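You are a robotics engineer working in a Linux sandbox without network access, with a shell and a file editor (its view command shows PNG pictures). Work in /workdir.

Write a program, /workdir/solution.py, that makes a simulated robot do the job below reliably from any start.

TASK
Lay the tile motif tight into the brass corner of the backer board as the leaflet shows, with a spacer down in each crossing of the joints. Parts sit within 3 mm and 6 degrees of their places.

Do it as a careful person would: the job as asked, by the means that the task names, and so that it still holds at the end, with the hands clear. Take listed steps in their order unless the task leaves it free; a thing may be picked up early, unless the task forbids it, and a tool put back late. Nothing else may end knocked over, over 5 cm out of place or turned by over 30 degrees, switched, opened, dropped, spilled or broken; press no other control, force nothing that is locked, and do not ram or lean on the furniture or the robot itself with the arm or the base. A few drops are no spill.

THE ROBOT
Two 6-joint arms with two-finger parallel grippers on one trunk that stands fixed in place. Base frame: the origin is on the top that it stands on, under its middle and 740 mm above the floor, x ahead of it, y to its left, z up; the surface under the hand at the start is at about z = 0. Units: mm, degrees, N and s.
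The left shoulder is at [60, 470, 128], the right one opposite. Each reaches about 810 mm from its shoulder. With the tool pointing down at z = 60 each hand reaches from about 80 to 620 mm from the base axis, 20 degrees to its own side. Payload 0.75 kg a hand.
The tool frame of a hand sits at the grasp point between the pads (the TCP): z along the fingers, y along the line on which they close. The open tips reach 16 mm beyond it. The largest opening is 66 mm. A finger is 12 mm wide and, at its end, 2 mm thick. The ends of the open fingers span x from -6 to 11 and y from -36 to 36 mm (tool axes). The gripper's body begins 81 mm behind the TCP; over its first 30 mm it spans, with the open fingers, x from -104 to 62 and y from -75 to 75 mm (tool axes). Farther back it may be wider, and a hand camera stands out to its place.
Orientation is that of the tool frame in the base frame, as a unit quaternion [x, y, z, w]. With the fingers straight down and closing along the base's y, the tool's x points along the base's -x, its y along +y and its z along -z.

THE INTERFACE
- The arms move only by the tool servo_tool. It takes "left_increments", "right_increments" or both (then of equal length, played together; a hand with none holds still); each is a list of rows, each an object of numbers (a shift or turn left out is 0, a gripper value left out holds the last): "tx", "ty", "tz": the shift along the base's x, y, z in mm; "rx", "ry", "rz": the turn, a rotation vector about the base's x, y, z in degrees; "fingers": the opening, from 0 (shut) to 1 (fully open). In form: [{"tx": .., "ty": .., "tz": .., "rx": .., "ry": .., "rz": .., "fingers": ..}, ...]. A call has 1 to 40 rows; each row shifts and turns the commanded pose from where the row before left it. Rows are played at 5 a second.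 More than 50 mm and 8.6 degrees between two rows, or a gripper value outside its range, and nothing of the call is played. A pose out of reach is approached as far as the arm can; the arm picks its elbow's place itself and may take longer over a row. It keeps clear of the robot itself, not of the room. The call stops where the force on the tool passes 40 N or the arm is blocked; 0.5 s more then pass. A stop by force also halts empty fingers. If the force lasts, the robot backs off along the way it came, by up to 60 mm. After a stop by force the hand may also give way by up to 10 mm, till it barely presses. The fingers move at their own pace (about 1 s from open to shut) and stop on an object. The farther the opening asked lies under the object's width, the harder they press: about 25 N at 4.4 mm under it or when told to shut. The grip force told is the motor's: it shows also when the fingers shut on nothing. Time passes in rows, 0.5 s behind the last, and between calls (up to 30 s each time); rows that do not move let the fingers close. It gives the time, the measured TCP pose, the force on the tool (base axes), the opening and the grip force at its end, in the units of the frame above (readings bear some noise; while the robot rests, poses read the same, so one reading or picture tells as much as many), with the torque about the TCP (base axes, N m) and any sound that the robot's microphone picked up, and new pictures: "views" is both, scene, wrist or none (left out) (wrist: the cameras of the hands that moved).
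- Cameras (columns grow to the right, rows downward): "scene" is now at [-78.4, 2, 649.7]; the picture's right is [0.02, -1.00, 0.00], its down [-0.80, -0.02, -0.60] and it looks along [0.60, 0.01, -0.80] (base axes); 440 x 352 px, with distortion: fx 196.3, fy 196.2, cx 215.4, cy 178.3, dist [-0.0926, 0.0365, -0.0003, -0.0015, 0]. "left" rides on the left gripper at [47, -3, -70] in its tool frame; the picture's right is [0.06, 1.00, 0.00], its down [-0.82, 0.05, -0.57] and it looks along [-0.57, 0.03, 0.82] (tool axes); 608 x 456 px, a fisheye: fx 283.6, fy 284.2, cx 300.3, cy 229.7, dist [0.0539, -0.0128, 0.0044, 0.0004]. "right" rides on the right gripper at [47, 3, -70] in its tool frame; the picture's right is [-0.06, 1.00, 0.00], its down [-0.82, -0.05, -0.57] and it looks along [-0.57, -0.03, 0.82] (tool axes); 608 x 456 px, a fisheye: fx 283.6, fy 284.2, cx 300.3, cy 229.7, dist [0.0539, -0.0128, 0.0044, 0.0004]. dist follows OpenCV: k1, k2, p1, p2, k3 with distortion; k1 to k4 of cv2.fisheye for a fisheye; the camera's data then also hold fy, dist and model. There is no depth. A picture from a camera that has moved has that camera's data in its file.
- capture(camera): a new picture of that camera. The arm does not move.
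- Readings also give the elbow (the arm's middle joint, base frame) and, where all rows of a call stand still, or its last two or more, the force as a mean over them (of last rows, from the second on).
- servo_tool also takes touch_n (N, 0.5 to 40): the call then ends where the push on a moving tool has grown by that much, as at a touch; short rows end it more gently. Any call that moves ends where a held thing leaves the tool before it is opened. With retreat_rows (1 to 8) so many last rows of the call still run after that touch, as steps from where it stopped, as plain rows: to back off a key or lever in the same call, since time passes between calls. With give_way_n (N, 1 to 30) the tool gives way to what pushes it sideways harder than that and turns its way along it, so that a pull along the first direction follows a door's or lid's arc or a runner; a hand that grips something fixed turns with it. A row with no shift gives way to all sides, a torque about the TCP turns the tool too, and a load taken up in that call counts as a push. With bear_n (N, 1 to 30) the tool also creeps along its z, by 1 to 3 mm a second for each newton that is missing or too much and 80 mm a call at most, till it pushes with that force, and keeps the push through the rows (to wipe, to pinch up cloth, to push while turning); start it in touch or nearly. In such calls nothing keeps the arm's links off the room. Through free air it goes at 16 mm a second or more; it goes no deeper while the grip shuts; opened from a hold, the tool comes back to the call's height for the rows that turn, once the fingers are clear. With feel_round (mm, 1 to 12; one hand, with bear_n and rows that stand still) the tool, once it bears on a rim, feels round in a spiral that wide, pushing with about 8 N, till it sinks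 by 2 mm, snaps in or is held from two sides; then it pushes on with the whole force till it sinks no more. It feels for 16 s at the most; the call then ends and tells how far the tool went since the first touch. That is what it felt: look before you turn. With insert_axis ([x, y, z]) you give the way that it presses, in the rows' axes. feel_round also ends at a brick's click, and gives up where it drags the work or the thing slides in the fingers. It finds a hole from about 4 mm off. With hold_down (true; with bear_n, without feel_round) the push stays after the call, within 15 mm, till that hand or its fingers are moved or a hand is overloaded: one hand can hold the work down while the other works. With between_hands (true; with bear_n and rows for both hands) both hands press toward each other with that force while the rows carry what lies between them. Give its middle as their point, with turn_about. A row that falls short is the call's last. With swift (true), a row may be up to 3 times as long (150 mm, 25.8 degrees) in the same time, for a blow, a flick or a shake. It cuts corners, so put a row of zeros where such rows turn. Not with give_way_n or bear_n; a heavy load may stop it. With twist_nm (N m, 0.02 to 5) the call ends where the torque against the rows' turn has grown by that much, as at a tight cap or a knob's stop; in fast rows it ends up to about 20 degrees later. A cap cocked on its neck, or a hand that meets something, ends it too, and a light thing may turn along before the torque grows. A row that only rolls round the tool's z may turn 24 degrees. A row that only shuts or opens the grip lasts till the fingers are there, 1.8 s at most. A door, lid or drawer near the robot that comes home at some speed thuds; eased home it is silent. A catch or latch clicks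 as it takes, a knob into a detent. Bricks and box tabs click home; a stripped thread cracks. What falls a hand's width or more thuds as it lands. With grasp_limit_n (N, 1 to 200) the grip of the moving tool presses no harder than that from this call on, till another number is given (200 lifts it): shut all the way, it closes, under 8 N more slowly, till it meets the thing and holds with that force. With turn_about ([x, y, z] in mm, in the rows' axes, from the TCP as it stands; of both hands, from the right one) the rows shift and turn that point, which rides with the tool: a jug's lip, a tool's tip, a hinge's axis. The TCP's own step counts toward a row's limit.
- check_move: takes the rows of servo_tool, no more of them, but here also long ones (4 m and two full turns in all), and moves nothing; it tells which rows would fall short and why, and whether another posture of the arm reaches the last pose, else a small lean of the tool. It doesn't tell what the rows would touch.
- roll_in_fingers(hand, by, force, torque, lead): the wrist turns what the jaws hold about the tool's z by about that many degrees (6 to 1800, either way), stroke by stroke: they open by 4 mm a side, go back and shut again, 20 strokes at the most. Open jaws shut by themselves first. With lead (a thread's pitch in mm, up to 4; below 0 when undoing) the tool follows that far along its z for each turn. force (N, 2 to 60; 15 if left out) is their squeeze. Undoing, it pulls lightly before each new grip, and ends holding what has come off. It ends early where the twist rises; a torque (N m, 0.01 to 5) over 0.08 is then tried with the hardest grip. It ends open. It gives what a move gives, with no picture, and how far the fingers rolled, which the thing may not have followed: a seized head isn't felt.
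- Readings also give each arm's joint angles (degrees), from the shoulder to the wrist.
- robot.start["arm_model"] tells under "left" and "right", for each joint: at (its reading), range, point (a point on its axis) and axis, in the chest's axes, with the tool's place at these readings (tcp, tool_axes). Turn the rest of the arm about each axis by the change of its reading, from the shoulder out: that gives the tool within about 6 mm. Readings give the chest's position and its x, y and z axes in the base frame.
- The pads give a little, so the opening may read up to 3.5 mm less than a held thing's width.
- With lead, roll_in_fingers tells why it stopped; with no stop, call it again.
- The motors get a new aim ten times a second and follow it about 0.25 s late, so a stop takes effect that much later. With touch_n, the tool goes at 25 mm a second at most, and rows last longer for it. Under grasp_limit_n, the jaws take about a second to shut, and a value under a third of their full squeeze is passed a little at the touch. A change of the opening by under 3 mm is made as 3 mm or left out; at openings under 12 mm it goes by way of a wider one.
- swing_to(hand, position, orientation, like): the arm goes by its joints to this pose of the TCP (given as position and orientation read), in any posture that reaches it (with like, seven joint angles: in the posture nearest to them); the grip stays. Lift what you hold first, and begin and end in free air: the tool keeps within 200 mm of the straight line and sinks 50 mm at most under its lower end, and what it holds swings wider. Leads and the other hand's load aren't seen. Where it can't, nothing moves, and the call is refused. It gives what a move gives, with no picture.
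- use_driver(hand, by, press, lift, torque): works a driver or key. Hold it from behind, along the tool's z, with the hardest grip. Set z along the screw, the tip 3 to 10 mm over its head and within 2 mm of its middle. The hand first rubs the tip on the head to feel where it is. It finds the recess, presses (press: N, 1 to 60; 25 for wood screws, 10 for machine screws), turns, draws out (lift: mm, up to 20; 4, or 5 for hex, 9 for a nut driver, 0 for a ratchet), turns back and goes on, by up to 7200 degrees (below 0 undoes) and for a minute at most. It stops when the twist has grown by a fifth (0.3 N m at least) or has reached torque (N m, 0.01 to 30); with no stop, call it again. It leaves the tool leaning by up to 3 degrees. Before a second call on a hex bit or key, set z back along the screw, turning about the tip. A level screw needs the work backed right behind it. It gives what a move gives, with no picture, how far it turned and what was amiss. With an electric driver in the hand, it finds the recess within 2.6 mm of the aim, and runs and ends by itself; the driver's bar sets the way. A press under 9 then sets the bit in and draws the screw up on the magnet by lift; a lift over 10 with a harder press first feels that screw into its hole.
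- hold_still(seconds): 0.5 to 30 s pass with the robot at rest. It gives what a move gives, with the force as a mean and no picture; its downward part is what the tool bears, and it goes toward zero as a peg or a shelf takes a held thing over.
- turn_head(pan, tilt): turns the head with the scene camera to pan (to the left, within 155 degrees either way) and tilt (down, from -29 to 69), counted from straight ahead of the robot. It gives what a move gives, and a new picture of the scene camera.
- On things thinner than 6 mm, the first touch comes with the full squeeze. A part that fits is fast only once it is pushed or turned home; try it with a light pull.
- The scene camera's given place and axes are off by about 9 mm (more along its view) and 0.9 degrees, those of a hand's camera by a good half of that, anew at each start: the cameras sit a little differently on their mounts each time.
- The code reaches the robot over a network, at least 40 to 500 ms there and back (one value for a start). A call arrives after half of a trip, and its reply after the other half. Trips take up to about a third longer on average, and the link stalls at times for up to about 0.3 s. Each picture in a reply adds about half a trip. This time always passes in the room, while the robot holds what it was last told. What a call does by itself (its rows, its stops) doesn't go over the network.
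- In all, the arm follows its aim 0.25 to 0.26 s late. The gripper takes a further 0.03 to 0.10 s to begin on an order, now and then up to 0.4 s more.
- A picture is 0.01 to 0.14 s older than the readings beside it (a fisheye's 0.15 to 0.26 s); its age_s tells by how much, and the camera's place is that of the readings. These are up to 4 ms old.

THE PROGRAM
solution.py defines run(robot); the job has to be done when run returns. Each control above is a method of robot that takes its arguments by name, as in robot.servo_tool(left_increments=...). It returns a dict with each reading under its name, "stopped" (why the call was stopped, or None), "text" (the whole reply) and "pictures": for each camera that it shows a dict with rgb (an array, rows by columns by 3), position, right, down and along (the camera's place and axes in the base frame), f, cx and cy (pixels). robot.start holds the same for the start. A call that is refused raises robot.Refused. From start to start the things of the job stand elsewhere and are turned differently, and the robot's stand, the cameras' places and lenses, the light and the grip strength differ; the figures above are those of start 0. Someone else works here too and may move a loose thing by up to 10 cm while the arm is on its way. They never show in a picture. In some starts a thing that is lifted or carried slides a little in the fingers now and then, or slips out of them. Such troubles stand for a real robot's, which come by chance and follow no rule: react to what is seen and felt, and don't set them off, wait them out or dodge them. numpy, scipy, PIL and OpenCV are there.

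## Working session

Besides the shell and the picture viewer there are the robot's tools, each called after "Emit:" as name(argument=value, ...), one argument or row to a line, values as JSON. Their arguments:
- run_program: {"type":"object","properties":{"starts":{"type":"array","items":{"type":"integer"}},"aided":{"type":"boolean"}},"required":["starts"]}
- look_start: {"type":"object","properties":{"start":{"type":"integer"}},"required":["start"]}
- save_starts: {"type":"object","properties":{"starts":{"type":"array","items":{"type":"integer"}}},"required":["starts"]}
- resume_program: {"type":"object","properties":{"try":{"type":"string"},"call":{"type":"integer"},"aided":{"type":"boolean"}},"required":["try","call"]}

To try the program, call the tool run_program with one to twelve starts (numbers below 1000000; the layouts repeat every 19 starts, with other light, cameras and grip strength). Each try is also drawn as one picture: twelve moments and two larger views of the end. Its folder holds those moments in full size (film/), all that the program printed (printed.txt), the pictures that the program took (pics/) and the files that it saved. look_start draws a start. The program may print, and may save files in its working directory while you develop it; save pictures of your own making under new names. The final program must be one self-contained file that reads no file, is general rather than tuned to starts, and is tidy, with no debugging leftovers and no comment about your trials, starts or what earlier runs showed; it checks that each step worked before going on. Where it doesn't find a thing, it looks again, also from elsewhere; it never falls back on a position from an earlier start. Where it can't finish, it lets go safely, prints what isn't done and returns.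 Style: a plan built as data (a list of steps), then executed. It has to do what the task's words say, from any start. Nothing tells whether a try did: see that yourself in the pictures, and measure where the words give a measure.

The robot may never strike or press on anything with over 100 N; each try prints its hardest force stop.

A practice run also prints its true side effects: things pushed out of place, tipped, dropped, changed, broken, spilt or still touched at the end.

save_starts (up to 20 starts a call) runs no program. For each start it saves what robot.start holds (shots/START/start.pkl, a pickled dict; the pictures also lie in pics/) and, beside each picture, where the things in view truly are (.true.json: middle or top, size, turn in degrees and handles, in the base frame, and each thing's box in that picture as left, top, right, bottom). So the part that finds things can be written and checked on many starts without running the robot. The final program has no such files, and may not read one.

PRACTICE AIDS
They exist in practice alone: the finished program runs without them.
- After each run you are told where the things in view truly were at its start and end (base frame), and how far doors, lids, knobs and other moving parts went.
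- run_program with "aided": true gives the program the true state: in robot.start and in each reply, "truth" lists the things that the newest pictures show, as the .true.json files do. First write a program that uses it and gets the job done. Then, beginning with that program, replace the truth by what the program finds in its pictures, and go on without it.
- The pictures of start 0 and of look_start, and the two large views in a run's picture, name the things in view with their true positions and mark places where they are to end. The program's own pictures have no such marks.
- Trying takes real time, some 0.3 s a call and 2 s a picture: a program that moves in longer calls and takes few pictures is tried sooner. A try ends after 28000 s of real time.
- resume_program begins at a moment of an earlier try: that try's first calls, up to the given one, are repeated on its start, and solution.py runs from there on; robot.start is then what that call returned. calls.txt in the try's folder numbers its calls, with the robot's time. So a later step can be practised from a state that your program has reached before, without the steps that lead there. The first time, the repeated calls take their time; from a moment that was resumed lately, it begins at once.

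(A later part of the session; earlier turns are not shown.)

```bash
cd /workdir; cat src/e_*.py
```

```text
# ---------------------------------------------------------------------------------- the scene

class Clutter:
    """The tall things that stand behind the boards, taken to rise as a ramp from their front."""

    CELL, ORIGIN, SHAPE = 5.0, np.array([300.0, -600.0]), (68, 240)
    OVERHANG = 20.0

    def __init__(self, view, boards):
        cells = grid(*map(np.arange, self.SHAPE)) * self.CELL + self.ORIGIN
        points = np.c_[cells, np.zeros(len(cells))].reshape(*self.SHAPE, 3)
        pixels = view.project(points)
        for board in boards:
            view.hide(apply(board.pose, board.vertices), 0)
        bare = view.sample(view.colour("table") + view.hidden, pixels) > 0.5
        bare[-1] = False
        tall = cv2.morphologyEx(binary_fill_holes(~bare).astype(np.uint8), cv2.MORPH_OPEN, np.ones((9, 15)))
        labels = cv2.connectedComponents(tall)[1]
        tall = np.maximum.accumulate(np.isin(labels, labels[np.abs(points[..., 1]) < 250]) & (tall > 0))
        outside = cv2.distanceTransform((~tall).astype(np.uint8), cv2.DIST_L2, 3)
        self.depths = (np.cumsum(tall, axis=0) - outside) * self.CELL
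        self.boards, self.places = boards, np.array([board.position[:2] for board in boards])

    def depth(self, points):
        """How far points lie within the footprint, which follows corrections of the boards."""
        shift = np.median([board.position[:2] for board in self.boards] - self.places, axis=0)
        cells = ((np.asarray(points)[..., :2] - shift - self.ORIGIN) / self.CELL).round().astype(int)
        kept = np.clip(cells, 0, np.array(self.SHAPE) - 1)
        return self.depths[kept[..., 0], kept[..., 1]] + np.minimum(cells[..., 0], 0) * self.CELL

    def distance(self, points):
        depth = self.depth(points) + self.OVERHANG
        return np.maximum(-depth, points[..., 2] - 86 - 0.9 * np.maximum(depth, 0))


# How a held thing may have shifted along the tool's x and z, and tipped about its y.
SLIPS = [(0, 0, 0), (0, 0, 8), (0, 0, -8), (2.5, 0, 0), (-2.5, 0, 0), (0, 3, 0), (0, -2.5, 0), (0, 0, 17),
         (0, 0, -17), (6, 0, 0), (-6, 0, 0), (0, 3, 12), (0, 3, -12), (0, 0, 28), (0, 0, -28)]
# The tiles that a patch of each colour can belong to. Orange is a spacer.
CLUES = {"blue": ["blue", "corner"], "teal": ["teal"], "yellow": ["yellow"], "orange": [],
         "clay": ["corner", "teal", "blue", "yellow"]}


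class Scene:
    """What is where, and the arms' calibration. Each picture of a hand camera refines both."""

    # How much each arm's offsets and each board's place may change from picture to picture.
    DRIFT = variance(np.tile(np.repeat((0.01, 0.03, 0.005), (6, 3, 3)), 2), 0.8, 0.8, 0.25,
                     [0.15, 0.15, 0.05] * 2)
    TILE_DRIFT = variance(0.15, 0.15, 0, 0, 0, 0.2)

    def __init__(self, robot):
        self.arms = [Arm(robot, side) for side in ("left", "right")]
        self.backer = Board(np.eye(4), 110, 110, BACKER_TOP, "grey")
        self.rails = Rails(np.eye(4), self.backer)
        self.boards = [self.backer, Board(np.eye(4), 115, 140, 12, "wood"),
                       Board(np.eye(4), 115, 140, 24, "wood")]
        self.fixtures = [*self.boards, self.rails]
        self.clutter = None
        self.things = []
        self.upset = False
        arm_doubt = [1.0, 0.4, 0.4, 2.5, 1.8, 3.5, 4.0, 2.0, 1.0, 0.4, 0.4, 0.4]
        self.doubt = variance(arm_doubt, arm_doubt, np.zeros(9))
        for arm in self.arms:
            self.find_fingers(arm)

    @staticmethod
    def find_fingers(arm):
        """Finds how the camera sits on the hand from where it shows the fingers."""
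        view, fingers = View(arm.picture), Fingers(np.eye(4), arm.opening)
        view.pose = arm.camera
        points, _, normal, colours, _ = (v[::3] for v in edge_samples(view, fingers))
        for step, count in ((2.0, 7), (0.7, 2)):
            shifts = grid(*[np.arange(-count, count + 1) * step] * 3)
            at = view.project(points - shifts[:, None])
            score = contrast(view, at, normal, colours, 1 + 2 * step)[0].sum(1)
            view.pose = shifted(view.pose, shifts[score.argmax()])
        fit(view, [fingers], (5, 3, 2), prior=variance([4.0] * 3, [0.3] * 3))
        arm.camera, arm.gain = view.pose, view.gain

    # -- the boards, and the cameras' poses

    def find_boards(self, picture):
        """Finds the boards and the clutter in a picture of the scene camera."""
        view = View(picture)
        for board, side in zip(self.boards, (0, 1, -1)):
            x, y = (320, 0) if side == 0 else self.backer.position[:2] + (0, 260 * side)
            turns = range(0, 90 if side == 0 else 180, 6)
            board.pose = search(view, [board], [flat(x, y, 0, a) for a in turns], 204, 12)[0]
            board.doubt = variance(10, 10, 0, 0, 0, 5)
            fit(view, [board], (5, 3, 2))
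            if board.share < 0.3:
                raise Trouble("a board is not to be seen")
            self.forget(board, 4.0, 1.2)
        self.find_corner(view)
        self.clutter = Clutter(view, self.boards)
        self.doubt[24:, 24:] += np.tile(variance(15, 12, 1), (3, 3))

    def find_corner(self, view):
        """Turns and shifts the backer till the picture is grey just where no rail hides it."""
        first, found = self.backer.pose, []
        points = apply(first, grid(*[np.arange(-120, 121, 4)] * 2, [BACKER_TOP]))
        shifts = grid(*[np.arange(-42, 43, 3)] * 2, [0])
        grey = view.sample(view.colour("grey"), view.project(points + shifts[:, None]))
        for turn in ANY_WAY:
            self.backer.pose = first @ flat(0, 0, 0, turn)
            scores = grey @ np.where(self.rails.hides(view.eye, points), -3, np.sign(self.backer.within(points)))
            found.append((scores.max(), shifted(self.backer.pose, shifts[scores.argmax()])))
        self.backer.pose = max(found, key=lambda pair: pair[0])[1]

    def forget(self, board, shift, turn):
        """Sets how unsure a board's place is."""
        first = 24 + 3 * self.boards.index(board)
        own = slice(first, first + 3)
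        self.doubt[own], self.doubt[:, own] = 0, 0
        self.doubt[own, own] = variance(shift, shift, turn)

    def look(self, arm):
        """Takes in the arm's newest picture, or a fresh one. Gives its view."""
        if arm.picture is None:
            arm.play([], rest=1, look=True)
        view = View(arm.picture, arm.gain)
        arm.gain, arm.picture = view.gain, None
        arm.saw_itself_at(arm.model())
        view.pose = arm.pose @ arm.camera
        Fingers(arm.pose, arm.opening).mask(view)
        if arm.held:
            self.see_held(view, arm.held)
        self.register(view, arm)
        return view

    def register(self, view, arm):
        """Fits the camera to the boards, also where one has been moved, and learns from the fit."""
        self.doubt = self.doubt + self.DRIFT
        bodies = [*self.fixtures, *self.tiles.values()]
        first = view.pose, self.doubt, [body.local for body in bodies]

        def attempt(give, moved=None):
            view.pose, self.doubt = first[0], first[1].copy()
            for body, local in zip(bodies, first[2]):
                body.local = local
            if moved:
                frames = [shifted(moved.pose @ flat(0, 0, 0, turn), (x, y, 0))
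                          for x, y, turn in grid((-72, 0, 72), (-72, 0, 72), range(-28, 29, 4))]
                moved.pose = search(view, self.parts(moved), frames, 36, 6)[0]
                self.forget(moved, 8.0, 3.0)
            result = self.fit_camera(view, arm, bodies, give)
            return result, sum(body.seen for body in bodies) * (not moved or moved.share > 0.6)

        (rows, steps, prior, covariance), seen = attempt(1)
        lost = [board for board in self.boards if self.missing(board)]
        if lost:
            counts = {(1, None): seen + 15, (4, None): attempt(4)[1]}
            counts.update({(1, board): attempt(1, board)[1] - 15 for board in lost if self.missing(board)})
            rows, steps, prior, covariance = attempt(*max(counts, key=counts.get))[0]
        gain = self.doubt @ rows.T @ np.linalg.inv(prior)
        self.doubt -= gain @ (prior - covariance) @ gain.T
        for each, change in zip(self.arms, (gain @ steps)[:24].reshape(2, 12)):
            each.offsets += change
        for tile in self.tiles.values():
            if tile.share < 0.6 and tile.expected > 24:
                self.follow(view, tile)
            tile.doubt = tile.doubt_after + self.TILE_DRIFT
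        arm.saw_itself_at(view.pose @ inv(arm.camera))

    def follow(self, view, tile):
        """Takes a laid tile to have been knocked aside, if that suits a view much better."""
        knocked = Tile(tile.pose, tile.kind)
        knocked.ride_on(self.backer)
        knocked.doubt = variance(3, 3, 0, 0, 0, 3)
        fit(view, [knocked], (int(min(5 * view.scale_at(tile.position), 14)), 5, 3, 2), self.standing(tile))
        if knocked.share > max(tile.share + 0.25, 0.65):
            tile.local, tile.doubt_after, tile.seen = knocked.local, knocked.doubt_after, knocked.seen

    def parts(self, board):
        return [board, self.rails, *self.tiles.values()] if board is self.backer else [board]

    def missing(self, board):
        """Whether the last fit found too few of a board's edges."""
        seen, expected = np.sum([(part.seen, part.expected) for part in self.parts(board)], axis=0)
        return seen < 0.65 * expected - 10 and (board is self.backer or expected > 70)

    def fit_camera(self, view, arm, bodies, give):
        """give tells how far the hand may be from where the calibration has it, 1 as a rule."""
        own = 12 * self.arms.index(arm)
        rows = np.zeros((24, 33))
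        rows[:6, own:own + 12] = arm.model_rows()
        rows[[6, 7, 11, 12, 13, 17, 18, 19, 23], range(24, 33)] = 1
        prior = rows @ self.doubt @ rows.T + variance([0.6 * give] * 3, [0.22 * give] * 3, [1e-3] * 18)
        pivot = arm.pose[:3, 3]
        blockers = [t for t in self.things if t.parent is not arm and t not in bodies]
        between = prior[:6, :6] + prior[6:12, 6:12] - prior[:6, 6:12] - prior[6:12, :6]
        doubt = np.max(np.diag(between) / np.repeat((3.0, 0.7), 3) ** 2)
        guess = align(view, bodies, between, pivot) if np.diag(prior)[3:6].max() > 0.5 else ()
        windows = (14, 9, 5, 3, 2) if doubt > 1 else (6, 3, 2)
        steps, covariance = fit(view, bodies, windows, blockers, prior, pivot, guess)
        return rows, steps[:24], prior, covariance[:24, :24]

    # -- what stands where

    @property
    def tiles(self):
        """The tiles that have been laid, by their slots."""
        return {t.slot: t for t in self.things if t.parent is self.backer and t.kind != "spacer"}

    @property
    def spacers(self):
        """The spacers that have been set, by their crossings."""
        return {t.slot: t for t in self.things if t.parent is self.backer and t.kind == "spacer"}

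    def loose(self, kind=None):
        return [t for t in self.things if t.parent is None and kind in (None, t.kind)]

    def standing(self, *but):
        """All that is not in a hand, but for these."""
        return [body for body in self.fixtures + self.things
                if body not in but and not isinstance(body.parent, Arm)]

    def support(self, point):
        """The height of the laid tiles, the rails, the board or the table under a point."""
        if any(part.distance((*point[:2], RAIL_TOP - 1)) < 3 for part in self.parts(self.backer)):
            return RAIL_TOP
        return max([board.height for board in self.boards if board.within(point) > 0], default=0.0)

    def supports(self, point, reach):
        """The heights of the tops round a point."""
        return {self.support(point + shift) for shift in grid(*[(-reach, 0, reach)] * 2, [0])}

    def room(self, points, *but):
        """How far points stay from the table and from all that stands on it, but for these."""
        middle = points.mean(0)
        reach = np.linalg.norm(points - middle, axis=1).max() + 90
        near = [b for b in self.standing(*but)
                if b in self.fixtures or np.linalg.norm(b.position - middle) < reach]
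        return min(points[:, 2].min(), self.clutter.distance(points).min(),
                   *(body.distance(points).min() for body in near))

    def is_astray(self, thing):
        """Whether a loose thing lies on the backer, or is a tile that lies on something else."""
        return self.backer.within(thing.position) > 0 or (
            thing.kind != "spacer" and thing.position[2] > max(self.supports(thing.position, 22)) + TILE_HEIGHT + 3)

    def is_free(self, view, point):
        """Whether nothing is known to be at a point, and the view of it is not a view of the clutter."""
        return (self.clutter.distance(np.linspace(point, view.eye, 20)).min() > -30
                and all(thing.distance(point) > 4 for thing in self.things))

    def lacking(self):
        """The kinds of which too few parts are known."""
        kinds = [thing.kind for thing in self.things]
        return [kind for kind, count in PARTS.items() if kinds.count(kind) < count]

    # -- finding tiles and spacers

    def refit(self, view, thing, sigmas, reach, spin=0.0):
        """Fits a thing whose edges may lie up to reach away. spin is its play round its own axis."""
        blockers = self.standing()
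        if isinstance(thing.parent, Arm):
            blockers = list(self.tiles.values()) if thing.kind == "spacer" else []
        own_axis = np.r_[0, 0, 0, thing.local[:3, 2]] * spin
        thing.doubt = variance(*sigmas) + np.outer(own_axis, own_axis)
        widest = int(np.clip(reach * view.scale_at(thing.position), 3, 14))
        fit(view, [thing], sorted({widest, min(widest, 6), 3, 2}, reverse=True), blockers)
        thing.match = thing.rate(view, blockers)

    def see_held(self, view, thing):
        """Follows how a thing sits between the fingers, where it may slide and tip, and masks it."""
        before, first, shown = thing.match, thing.local, view.hidden.copy()
        for spacer in self.spacers.values():
            spacer.mask(view, 4)
        self.refit(view, thing, (0.15, 0.1, 0.15, 0.2, 0.3, 0.2), 0.5, 0.5)
        found = [(thing.match + 0.05, thing.match, thing.local)] if before else []
        landed = thing.kind == "spacer" and self.room(apply(thing.pose, thing.hull)) < 1.2
        if not before or (thing.match < 0.86 and not landed):
            tips = pose(TIP - (0, 0, 4))
            for x, z, turn in SLIPS:
                thing.local = tips @ pose((x, 0, z), rot_y(turn)) @ inv(tips) @ first
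                self.refit(view, thing, (1.5, 0.4, 1.2, 1, 3, 1), 3)
                if thing.kind == "spacer":
                    self.find_spin(view, thing, 21 if before else 45)
                self.refit(view, thing, (1.5, 0.3, 1.2, 1, 3, 1), 1, 4)
                slide = np.linalg.norm((inv(tips) @ thing.local @ inv(first) @ tips)[:3, 3])
                found.append((thing.match - slide / 100 - abs(turn) / 800, thing.match, thing.local))
                if thing.match > 0.9:
                    break
        _, thing.match, thing.local = max(found, key=lambda entry: entry[0])
        view.hidden = shown
        thing.mask(view, 4)

    @staticmethod
    def find_spin(view, spacer, most):
        """Turns a spacer about its axis till its cross suits the view."""
        def rate(frame):
            spacer.local = frame
            return spacer.rate(view)

        spacer.local = max([spacer.local @ flat(0, 0, 0, spin) for spin in range(-most, most + 1, 3)], key=rate)

    def brinks(self, point):
        """The ways, as yaws, in which the boards fall off near a point."""
        for board in self.boards:
            if abs(board.within(point)) < 35:
                local = apply(inv(board.pose), point)[:2]
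                axis = np.argmax(np.abs(local) - board.corners[2])
                yield yaw_of(board.pose) + 90 * axis + 180 * (local[axis] < 0)

    def tile_rests(self, kind, point):
        """The ways in which a tile can lie at a place: flat, or leaning off a board or a tile."""
        tops = self.supports(point, 22)
        rests = [(np.eye(3), top) for top in tops]
        rests += [(rot_z(way) @ rot_y(tilt), 0) for way in self.brinks(point) for tilt in (15, 27)]
        if {BACKER_TOP, RAIL_TOP} <= tops:
            rests += [(self.backer.pose[:3, :3] @ rot_z(a) @ rot_y(14), BACKER_TOP) for a in (0, -45, -90)]
        return [resting(Tile.vertices, lean @ rot_z(turn), *point[:2], top)
                for turn in range(0, 360 if kind == "corner" else 90, 10) for lean, top in rests]

    def odd_rests(self, view, kind, point):
        """How a dropped tile can also lie on the line of sight to a point: on a loose thing, or steeply."""
        def placed(rot, top):
            return pose(view.on_plane(view.project(point), top - (Tile.vertices @ rot[2]).min())[0], rot)

        tops, spins = self.supports(point, 22), ANY_WAY[:4 if kind == "corner" else 1]
        low = [(np.eye(3), top + TILE_HEIGHT) for top in tops]
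        low += [(rot_z(way) @ rot_y(16), top) for top in tops for way in range(0, 360, 45)]
        steep = [(rot_z(way) @ rot_y(tilt), top) for top in tops for way in range(0, 360, 10) for tilt in (90, 180)]
        steep += [(rot_z(way + askew) @ rot_y(tilt), 0) for way in self.brinks(point) for askew in (-12, 0, 12)
                  for tilt in (45, 60, 75, -105, -120, -135, -150, -165)]
        return ([placed(rot @ rot_z(spin + turn), top) for rot, top in low for spin in spins for turn in range(0, 90, 10)],
                [placed(rot @ rot_z(spin), top) for rot, top in steep for spin in spins])

    def spacer_rests(self, point):
        """The ways in which a spacer can lie at a place, or hang in a hole or a crossing."""
        tops = self.supports(point, 12)
        return ([resting(Spacer.vertices, rot, *point[:2], top) for top in tops for rot in SPACER_RESTS]
                + [flat(*point[:2], top, yaw_of(self.backer.pose)) for top in tops if top > 20])

    def tile_at(self, view, kinds, point, known=None):
        """The tile that best explains a patch of colour, if any does. A known one has a head start."""
        def credit(tile):
            handicap = 0.05 * self.sunk(tile) + 0.1 * (tile in odd) - 0.1 * (tile is known)
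            return 2 * tile.seen - tile.expected * (1 + handicap)

        def fitted(kind, frames, sigmas):
            for frame in search(view, [Tile(frames[0], kind)], frames, 21, 3, self.standing())[:4]:
                tile = Tile(frame, kind)
                self.refit(view, tile, sigmas, 4)
                yield tile

        usual, odd = [known] if known else [], []
        for kind in kinds:
            usual += fitted(kind, self.tile_rests(kind, point), (3, 3, 1.5, 6, 6, 5))
        tile = max(usual, key=credit)
        if self.upset and (tile.share < 0.85 or self.sunk(tile) > 2):
            for kind in set(kinds) & set(self.lacking()):
                for frames in self.odd_rests(view, kind, point):
                    odd += fitted(kind, frames, (4, 4, 2.5, 7, 7, 6))
        tile = max(usual + odd, key=credit)
        return tile if self.level_tile(view, tile) > (0.55 if known else 0.65) else None

    def sunk(self, tile):
        """How much deeper a fitted tile lies in other things than a fit may fairly be off."""
        return max(2.5 - self.room(apply(tile.pose, tile.core), tile), 0)

    def level_tile(self, view, tile):
        """Takes a fitted tile to lie flat if it nearly does. Tells how well the view bears it out."""
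        fitted, seen, top = tile.pose, tile.seen, self.support(tile.position) + TILE_HEIGHT
        top += TILE_HEIGHT * (self.upset and fitted[2, 3] > top + 6)
        if tilt_of(fitted) < 9 and abs(fitted[2, 3] - top) < 5:
            tile.pose = flat(*view.on_plane(view.project(tile.position), top)[0], yaw_of(fitted))
            self.refit(view, tile, (2, 2, 0.5, 0.3, 0.3, 3), 2)
            if tile.seen < 0.9 * seen and len(self.supports(tile.position, 12)) > 1:
                tile.pose = fitted
                self.refit(view, tile, (2, 2, 1, 2, 2, 2), 1)
        return tile.share if sum(count > 2 for count in tile.sides.values()) > 2 else 0

    def spacer_at(self, view, point):
        """The spacer that best explains a patch of orange, if any does."""
        found, frames = [], self.spacer_rests(point)
        for frame in search(view, [Spacer(frames[0])], frames, 10.5, 1.5, self.standing())[:14]:
            found.append(Spacer(frame))
            self.refit(view, found[-1], (2, 2, 0.5, 2, 2, 8), 2, 6)
        spacer = max(found, key=lambda s: s.match)
        return spacer if spacer.match > 0.62 else None

    def locate(self, view, thing):
        """Finds a loose thing again near where it was, or else forgets it. Tells which."""
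        first = thing.pose
        self.things.remove(thing)
        if thing.kind == "spacer":
            found = self.spacer_at(view, thing.position)
        else:
            self.refit(view, thing, (3, 3, 1.5, 4, 4, 4), 4)
            sure = self.level_tile(view, thing) > 0.8 and not (self.upset and self.sunk(thing) > 2)
            found = thing if sure else self.tile_at(view, (thing.kind,), first[:3, 3], thing)
        if found:
            turn = 0 if thing.kind == "corner" else 90 * round(yaw_of(inv(found.pose) @ first) / 90)
            thing.pose = found.pose @ flat(0, 0, 0, turn)
            for double in self.loose(thing.kind):
                if np.linalg.norm(double.position - thing.position) < 9:
                    self.things.remove(double)
            self.things.append(thing)
        return bool(found)

    def shows_well(self, view, thing, scale, part):
        """Whether a thing is near enough, and so much of its outline is in view."""
        return self.is_near(view, thing.position, scale) and (
            len(edge_samples(view, thing, self.standing())[0]) > part * len(thing.samples(view)[0]))

    @staticmethod
    def is_near(view, point, scale):
        return view.scale_at(point) > scale and unit(view.eye - point)[2] > 0.45

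    def update(self, view):
        """Checks the things that a view shows well, and adds those that are not known."""
        for tile in self.tiles.values():
            if tile.share < 0.5 and tile.face_fit(view) < 0.6 and self.shows_well(view, tile, 0.95, 0.6):
                tile.ride_on(None)
        for thing in self.loose():
            if thing in self.things and self.shows_well(view, thing, 0.95, 0.75):
                self.locate(view, thing)
        shown = view.hidden.copy()
        for thing in [*self.things, self.rails]:
            thing.mask(view, 3)
        unexplained, view.hidden = view.hidden < 0.5, shown
        for colour, kinds in CLUES.items():
            if colour == "clay" and not (kinds := [kind for kind in kinds if self.upset and kind in self.lacking()]):
                continue
            patches = ((view.colour(colour, 3) > 0.55) & unexplained).astype(np.uint8)
            _, _, stats, middles = cv2.connectedComponentsWithStats(patches)
            for area, pixel in sorted(zip(stats[1:, 4], map(tuple, middles[1:])), reverse=True):
                point = view.on_plane(pixel, self.support(view.on_plane(pixel, 20)[0]) + 10)[0]
                if (150 < area / view.scale_at(point) ** 2 < (3500 if kinds else 1000)
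                        and self.is_near(view, point, 0.7) and self.is_free(view, point)):
                    thing = self.tile_at(view, kinds, point) if kinds else self.spacer_at(view, point)
                    if (thing and self.shows_well(view, thing, 0.65, 0.4 if kinds and thing.steep else 0.6)
                            and self.is_free(view, thing.position)):
                        self.things.append(thing)
```

```bash
cd /workdir; sed -n 1,380p src/f_*.py
```

```text
# ---------------------------------------------------------------------------------- the work

# The motif row by row from the brass corner: each tile's kind, and how it may be turned.
MOTIF = {(0, 0): ("corner", (0,)), (0, 1): ("teal", ANY_WAY), (0, 2): ("corner", (270,)),
         (1, 0): ("blue", ANY_WAY), (1, 1): ("yellow", ANY_WAY), (1, 2): ("blue", ANY_WAY),
         (2, 0): ("corner", (90,)), (2, 1): ("teal", ANY_WAY), (2, 2): ("corner", (180,))}
CROSSINGS = [(0, 0), (0, 1), (1, 0), (1, 1)]
# Down the rows and along them, in the backer's axes.
OUTWARD = np.array([[0.0, -1.0, 0.0], [1.0, 0.0, 0.0]])
# Tiles are laid with joints a little wide, to take the spacers, and are closed up afterwards.
FIRST_PLACE, LAYING_PITCH, NARROWEST_GAP = -53.3, 53.8, 1.2
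# How far off its middle a tile is taken and how the fingers lean to it, the plainest first.
TILE_GRIPS = [([0], (0, 12, -12, 24, -24)), ((12, -12), (0, 12, -12, 24, -24, 34, -34)),
              ((0, 12, -12), [*range(48, 139, 9), *range(-48, -139, -9)])]
# How the fingers come down round a tile, as what it costs, their opening and their depth.
TILE_HOLDS = [(0, Arm.FULL_OPENING, 7.3), (2, TILE + 6, 7.3), (4, TILE + 8, 4.8)]

# Where the hands look from, as x, y to the hand's own side, and the way that the camera faces.
LOOKOUTS = [(210, 290, 0), (330, 300, 0), (440, 300, 0)]
MORE_LOOKOUTS = [(480, 400, 30), (330, 450, 60), (170, 380, 100), (200, 160, -110),
                 (420, 150, -40), (330, 300, -90), (380, 280, 150), (330, 60, -70)]


def held_at(point, rot):
    """The pose of a tool that is turned by rot and has its fingertips at a point."""
    return pose(point - rot @ TIP, rot)


def raised(frame, by):
    return shifted(frame, UP * by)


def fingertip(side, opening=Arm.FULL_OPENING):
    return TIP + (0, side * opening / 2, 0)


def tile_grip(turn, lean, depth, aside):
    """The tool's pose in the frame of a tile that it holds."""
    return held_at(rot_z(turn) @ (aside, 0, min(0.05 * abs(lean), 2.3) - depth), pointing_down(turn, lean))


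def spacer_grip(height, turn, lean):
    """The tool's pose in the frame of a spacer that it holds at a height."""
    rot = pointing_down(turn, lean)
    return held_at(UP * height + 4 * rot[:, 2], rot)


def price(options):
    """What the cheapest of some (cost, ...) options costs."""
    return min((option[0] for option in options), default=np.inf)


def cheapest(options, what):
    """The rest of the (cost, ...) option that costs least."""
    if not np.isfinite(price(options)):
        raise Trouble(f"no hand can {what}")
    return min(options, key=lambda option: option[0])[1:]


class Handler:
    """Moving about, looking, taking and putting down. What does not work out raises Trouble."""

    def __init__(self, robot):
        self.robot, self.scene = robot, Scene(robot)
        self.arms, self.backer = self.scene.arms, self.scene.backer

    def cost(self, arm, frame, points, *but, margin=1.0):
        """How awkward and how tight a pose is for a hand, and the way down to it."""
        strain = arm.strain(frame)
        if np.isfinite(strain):
            strain += arm.strain(raised(frame, 40))
        if not np.isfinite(strain):
            return np.inf
        body = self.scene.room(apply(frame, HAND_POINTS))
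        if body < 8:
            return np.inf
        tips = self.scene.room(np.vstack([apply(raised(frame, z), points) for z in (0, 10)]), *but)
        if tips < margin:
            return np.inf
        return strain + max(1 - body / 30, 0) + 1.4 * max(1 - tips / 4, 0) ** 2

    def travel(self, arm, goal, opening=None):
        """Takes a hand to a pose, with the other one out of the way. Gives the view from there."""
        for other in self.arms:
            if other is not arm:
                self.park(other)
        self.cruise(arm, goal, opening, look=True)
        return self.scene.look(arm)

    def cruise(self, arm, goal, opening=None, look=False):
        """Moves a hand to a pose, as low as clears everything on the way."""
        points = np.vstack([arm.points(), arm.points(opening), HAND_POINTS])
        for height in range(60, 260, 15):
            start, end = (raised(f, max(height - f[2, 3], 0)) for f in (arm.pose, goal))
            level = arm.path([start, end], 36)[len(arm.path([start], 36)) - 1:]
            if all(self.scene.room(apply(arm.model(q), points)) > 14 and arm.linkage.base_room(q) > -4 for q in level):
                break
        arm.move(start, end, goal, step=36, opening=opening, look=look)

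    def park(self, arm):
        if not arm.parked:
            goal = pose((270, -440 * arm.linkage.sign, 200), pointing_down(0))
            if self.scene.clutter is None:
                arm.move(goal, step=36)
            else:
                self.cruise(arm, goal)
            arm.parked = True

    def clear_hands(self):
        for arm in self.arms:
            self.park(arm)

    def find_boards(self):
        if self.scene.clutter is None:
            self.clear_hands()
            self.scene.find_boards(self.robot.capture(camera="scene")["pictures"]["scene"])

    def look_from(self, arm, x, y, facing):
        """Looks down from over a place, if the hand gets there. Gives the view."""
        frame = pose((x, y, 180), pointing_down(facing))
        if not np.isfinite(arm.strain(frame)):
            return None
        view = self.travel(arm, frame, Arm.FULL_OPENING)
        self.scene.update(view)
        return view

    def look_at_backer(self, arm=None):
        """Looks at the backer from as nearly above it as a hand gets. Gives the view."""
        arm = arm or min(self.arms, key=lambda a: 80 * a.parked + a.linkage.sign * self.backer.position[1])
        for aside in (30, 60, 90, 120, 160):
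            view = self.look_from(arm, *self.backer.position[:2] - (20, aside * arm.linkage.sign), 0)
            if view:
                return view
        raise Trouble("the backer board is out of reach")

    def survey(self):
        """Looks over the backer and the parts with both hands, and further while any is missing."""
        for arm in self.arms[::-1]:
            side = -arm.linkage.sign
            self.look_at_backer(arm)
            for x, y, facing in LOOKOUTS:
                self.look_from(arm, x, y * side, facing * side)
        for arm, (x, y, facing) in itertools.product(self.arms, MORE_LOOKOUTS):
            if self.scene.lacking():
                self.look_from(arm, x, -y * arm.linkage.sign, -facing * arm.linkage.sign)

    def find_again(self, view, thing):
        if not self.scene.locate(view, thing):
            self.scene.update(view)
            raise Trouble(f"a {thing.kind} part is not where it was")

    def study(self, thing):
        """Looks from close by, where nothing hides it, at a spacer's side or a tile's face."""
        options, rim = [], apply(thing.pose, thing.hull) + 2 * UP
        leans, slope = ((0, 15), 0) if thing.kind == "spacer" else ((0, 15, -20), 0.9)
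        for arm, facing, lean, back in itertools.product(self.arms, range(0, 360, 30), leans, (50, 90)):
            rot = pointing_down(facing, lean)
            frame = held_at(thing.position - back * rot[:, 2], rot)
            eye = apply(frame, arm.camera[:3, 3])
            cost = self.cost(arm, frame, finger_points(Arm.FULL_OPENING), margin=10) + back / 40
            hidden = np.any([board.hides(eye, rim) for board in self.scene.boards], axis=0).mean()
            cost += 2 * abs(unit(eye - thing.position) @ thing.pose[:3, 2] - slope)
            options.append((cost + hidden * (1 if slope else 10), arm, frame))
        if not np.isfinite(price(options)):
            self.scene.things.remove(thing)
        arm, frame = cheapest(options, f"look at a {thing.kind} part")
        self.find_again(self.travel(arm, frame, Arm.FULL_OPENING), thing)

    def at_hand(self, kind):
        """The loose things of a kind. One that has gone astray has to go first."""
        things = self.scene.loose(kind)
        if not things:
            self.scene.upset = True
            raise Trouble(f"no {kind} part is to be seen")
        return [thing for thing in things if self.scene.is_astray(thing)] or things

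    def close_on(self, arm, thing, grip, width):
        """From just above a thing, takes it and lifts it."""
        frame, opening = thing.pose @ grip, arm.opening
        arm.nudge(frame)
        if not arm.settle(frame, 2.0, 1.4):
            raise Trouble(f"the fingers do not get down round a {thing.kind} part")
        arm.set_fingers(0)
        if not arm.grips(width):
            arm.set_fingers(opening)
            raise Trouble(f"the fingers missed a {thing.kind} part")
        slide = (inv(arm.pose) @ thing.pose - inv(grip))[:3, 3] * (1, 0, 1)
        thing.parent, thing.local, thing.match = arm, shifted(inv(grip), slide), 0
        arm.held, arm.held_width = thing, width
        arm.move(raised(arm.pose, 30), step=8, look=True)
        self.check_hold(arm)
        self.scene.look(arm)

    @staticmethod
    def check_hold(arm):
        if not arm.grips(arm.held_width):
            raise Trouble(f"a {arm.held.kind} part has slipped out of the fingers")

    def carry(self, arm, place):
        """Takes the held thing to a little above a pose."""
        self.travel(arm, raised(place, 30) @ inv(arm.held.local))
        self.check_hold(arm)

    def bring(self, arm, place):
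        """A short move of the held thing to a pose, and a look at where it has got."""
        frame = place @ inv(arm.held.local)
        if np.linalg.norm(step_between(arm.pose, frame)[3:]) > 20 or self.scene.room(apply(frame, HAND_POINTS)) < 2:
            raise Trouble(f"a {arm.held.kind} part has turned too far in the fingers")
        arm.nudge(frame, arm.held.local[:3, 3], look=True)
        self.check_hold(arm)
        self.scene.look(arm)

    def lower(self, arm, place, height, level, upright):
        """Brings the held thing to a height over place(), within these tolerances."""
        for _ in range(10):
            self.bring(arm, raised(place(), height))
            miss = step_between(arm.held.pose, raised(place(), height))
            if (np.hypot(*miss[:2]) < level and abs(miss[2]) < upright
                    and np.abs(miss[3:]).max() < 3 and arm.held.match > 0.5):
                return
        raise Trouble(f"a {arm.held.kind} part does not get to its place")

    def let_go(self, arm, spare):
        """Opens the fingers by a little and lifts them clear. Gives the view from there."""
        arm.set_fingers(arm.held_width + spare)
        arm.held.ride_on(None)
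        arm.held = None
        arm.nudge(raised(arm.pose, 22), step=4, look=True)
        return self.scene.look(arm)

    def free_places(self, arm):
        """Where a hand could put down what it holds, the best first: (tool's axes, spot)."""
        thing, places = arm.held, []
        spots = [apply(board.pose, (x, y, board.height)) for board in self.scene.boards[1:]
                 for x, y in grid((-78, -26, 26, 78), (-100, -50, 0, 50, 100))]
        if thing.kind != "spacer":
            spots += [apply(self.backer.pose, (x, -y, BACKER_TOP)) for x, y in grid(*[(0, 35, 70)] * 2)]
        spots = [s for s in spots if all(t.distance(s) > 42 for t in self.scene.standing(*self.scene.boards))]
        for turn in range(0, 360, 30):
            def awkward(lean):
                tilt = tilt_of(pointing_down(turn, lean) @ thing.local[:3, :3])
                return max(tilt - 48 * (thing.kind == "spacer"), 0) / 4 + (lean / 40) ** 2

            for lean, spot in itertools.product(sorted(range(-42, 43, 3), key=awkward)[:9:4], spots):
                rot = pointing_down(turn, lean)
                cost = awkward(lean) + arm.strain(held_at(spot, rot))
                cost += min(arm.strain(held_at(spot, pointing_down(turn, -lean))), 1)
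                places.append((cost + np.linalg.norm(spot - thing.position) / 300, rot, spot))
        return [place[1:] for place in sorted(places, key=lambda p: p[0]) if np.isfinite(place[0])]

    def set_down(self, arm, suits=lambda thing: True):
        """Puts what a hand holds on a free place, as upright as it can, and so that it suits."""
        thing, points = arm.held, finger_points(arm.held_width + 12)

        def place():
            return resting(thing.vertices, rot @ thing.local[:3, :3], *spot)

        for rot, spot in self.free_places(arm):
            if np.isfinite(self.cost(arm, place() @ inv(thing.local), points)) and suits(thing.left_at(place())):
                break
        else:
            raise Trouble(f"there is no place to put a {thing.kind} part down")
        self.carry(arm, place())
        for height in (9, 0.5):
            self.bring(arm, raised(place(), height))
        self.find_again(self.let_go(arm, 12), thing)

    def free_hands(self):
        """Lifts the hands out of the work, and puts down what they still hold."""
        for arm in self.arms:
            if arm.held and not arm.grips(arm.held_width):
                self.scene.things.remove(arm.held)
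                arm.held, self.scene.upset = None, True
            if arm.pose[2, 3] < 80:
                arm.move(raised(arm.pose, 25), step=8)
            if arm.held:
                self.set_down(arm)

    def note_setback(self):
        """Has the hands try other poses than those in which something has just gone wrong."""
        for arm in self.arms:
            if not arm.parked:
                arm.setbacks.append(arm.q)

    def give_up(self):
        """Leaves the work with the hands empty and clear of it."""
        with contextlib.suppress(Trouble):
            self.free_hands()
        for arm in self.arms:
            with contextlib.suppress(Trouble):
                if arm.held:
                    arm.move(raised(arm.pose, 2 - self.scene.room(apply(arm.pose, arm.points()))), step=5)
                    self.let_go(arm, 12)
            with contextlib.suppress(Trouble):
                self.park(arm)


class Tiler(Handler):
    """The skills of the job. Each returns at once if its work is done, and checks its outcome."""

    def __init__(self, robot):
        super().__init__(robot)
        self.closed_up = set()

    # -- tiles

    def lies(self, slot):
        """How far from the backer's middle a laid tile lies, down the rows and along them."""
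        return OUTWARD @ self.scene.tiles[slot].local[:3, 3]

    def skew(self, slot):
        return abs(wrap(yaw_of(self.scene.tiles[slot].local), 90))

    def wanted(self, slot):
        """Where a tile is to lie, so that its joints will take the spacers."""
        wanted = FIRST_PLACE + LAYING_PITCH * np.array(slot)
        for axis, before in enumerate([(slot[0] - 1, slot[1]), (slot[0], slot[1] - 1)]):
            if before in self.scene.tiles:
                behind = self.lies(before)[axis] + TILE / 2 * self.skew(before) * RAD
                wanted[axis] = max(wanted[axis], behind + LAYING_PITCH - 0.5)
        return wanted

    def landing(self, slot, turn, grip):
        """Where a tile is set down: short of its place, with room for the finger on the inside."""
        closing = rot_z(turn) @ grip[:3, 1]
        finger_room = 3.5 + 0.07 * (180 - tilt_of(grip))
        gaps = np.where(np.equal(slot, 0), 5.2, 2.0) + finger_room * np.abs(OUTWARD @ closing)
        return self.backer.pose @ pose((self.wanted(slot) + gaps) @ OUTWARD + UP * RAIL_TOP, rot_z(turn))

    def tile_grips(self, tile):
        """The ways to take a tile, as (cost, arm, grip, opening): plain ones, if there are any."""
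        grips = []
        for asides, leans in TILE_GRIPS[:3 if tile.steep else 2]:
            for arm, way, lean, aside in itertools.product(self.arms, ANY_WAY, leans, asides):
                if (tile.pose[:3, :3] @ pointing_down(way, lean))[2, 2] > -0.5:
                    continue
                for extra, opening, depth in TILE_HOLDS:
                    grip = tile_grip(way, lean, depth, aside)
                    cost = self.cost(arm, tile.pose @ grip, finger_points(opening), tile, margin=0.5)
                    if np.isfinite(cost):
                        extra += min((lean / 35) ** 2, abs(lean) / 25) + abs(aside) / 12
                        grips.append((cost + extra, arm, grip, opening))
                        break
            if price(grips) < 2:
                break
        return grips

    def tile_ways(self, grips, slot):
        """The ways on to a slot from these grips, as (cost, arm, grip, opening, turn)."""
        ways = []
        for (cost, arm, grip, opening), turn in itertools.product(grips, MOTIF[slot][1]):
            if tilt_of(grip) > 140:
                frame = self.landing(slot, turn, grip) @ grip
                ways.append((cost + self.cost(arm, frame, np.array([(0, 0, -60.0)])), arm, grip, opening, turn))
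        return ways

    def choose_tile(self, slot):
        """Shares the loose tiles of a kind out among its open slots. Gives this slot's tile."""
        kind = MOTIF[slot][0]
        tiles = self.at_hand(kind)
        others = [s for s in MOTIF if MOTIF[s][0] == kind and s not in self.scene.tiles and s != slot]
        costs = [[min(price(self.tile_ways(grips, s)), 30 if grips or s != slot else 90)
                  for s in [slot, *others][:len(tiles)]] for grips in map(self.tile_grips, tiles)]
        return tiles[linear_sum_assignment(np.transpose(costs))[1][0]]

    def take_tile(self, arm, tile, grip, opening):
        def over(height):
            frame = tile.pose @ grip
            return shifted(frame, height * (unit(UP - frame[2, 1] * frame[:3, 1]) if tile.steep else tile.pose[:3, 2]))

        self.find_again(self.travel(arm, over(45), opening), tile)
        if not np.isfinite(self.cost(arm, over(0), finger_points(opening), tile, margin=-1)):
            raise Trouble(f"a {tile.kind} tile does not lie as it did")
        arm.move(over(14), look=True)
        self.find_again(self.scene.look(arm), tile)
        arm.settle(over(14), (opening - TILE) / 4, 4.0)
        self.close_on(arm, tile, grip, TILE)

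    def place_tile(self, slot):
        """Sets a tile down near its slot, by way of a free place if no hand can do it at once."""
```

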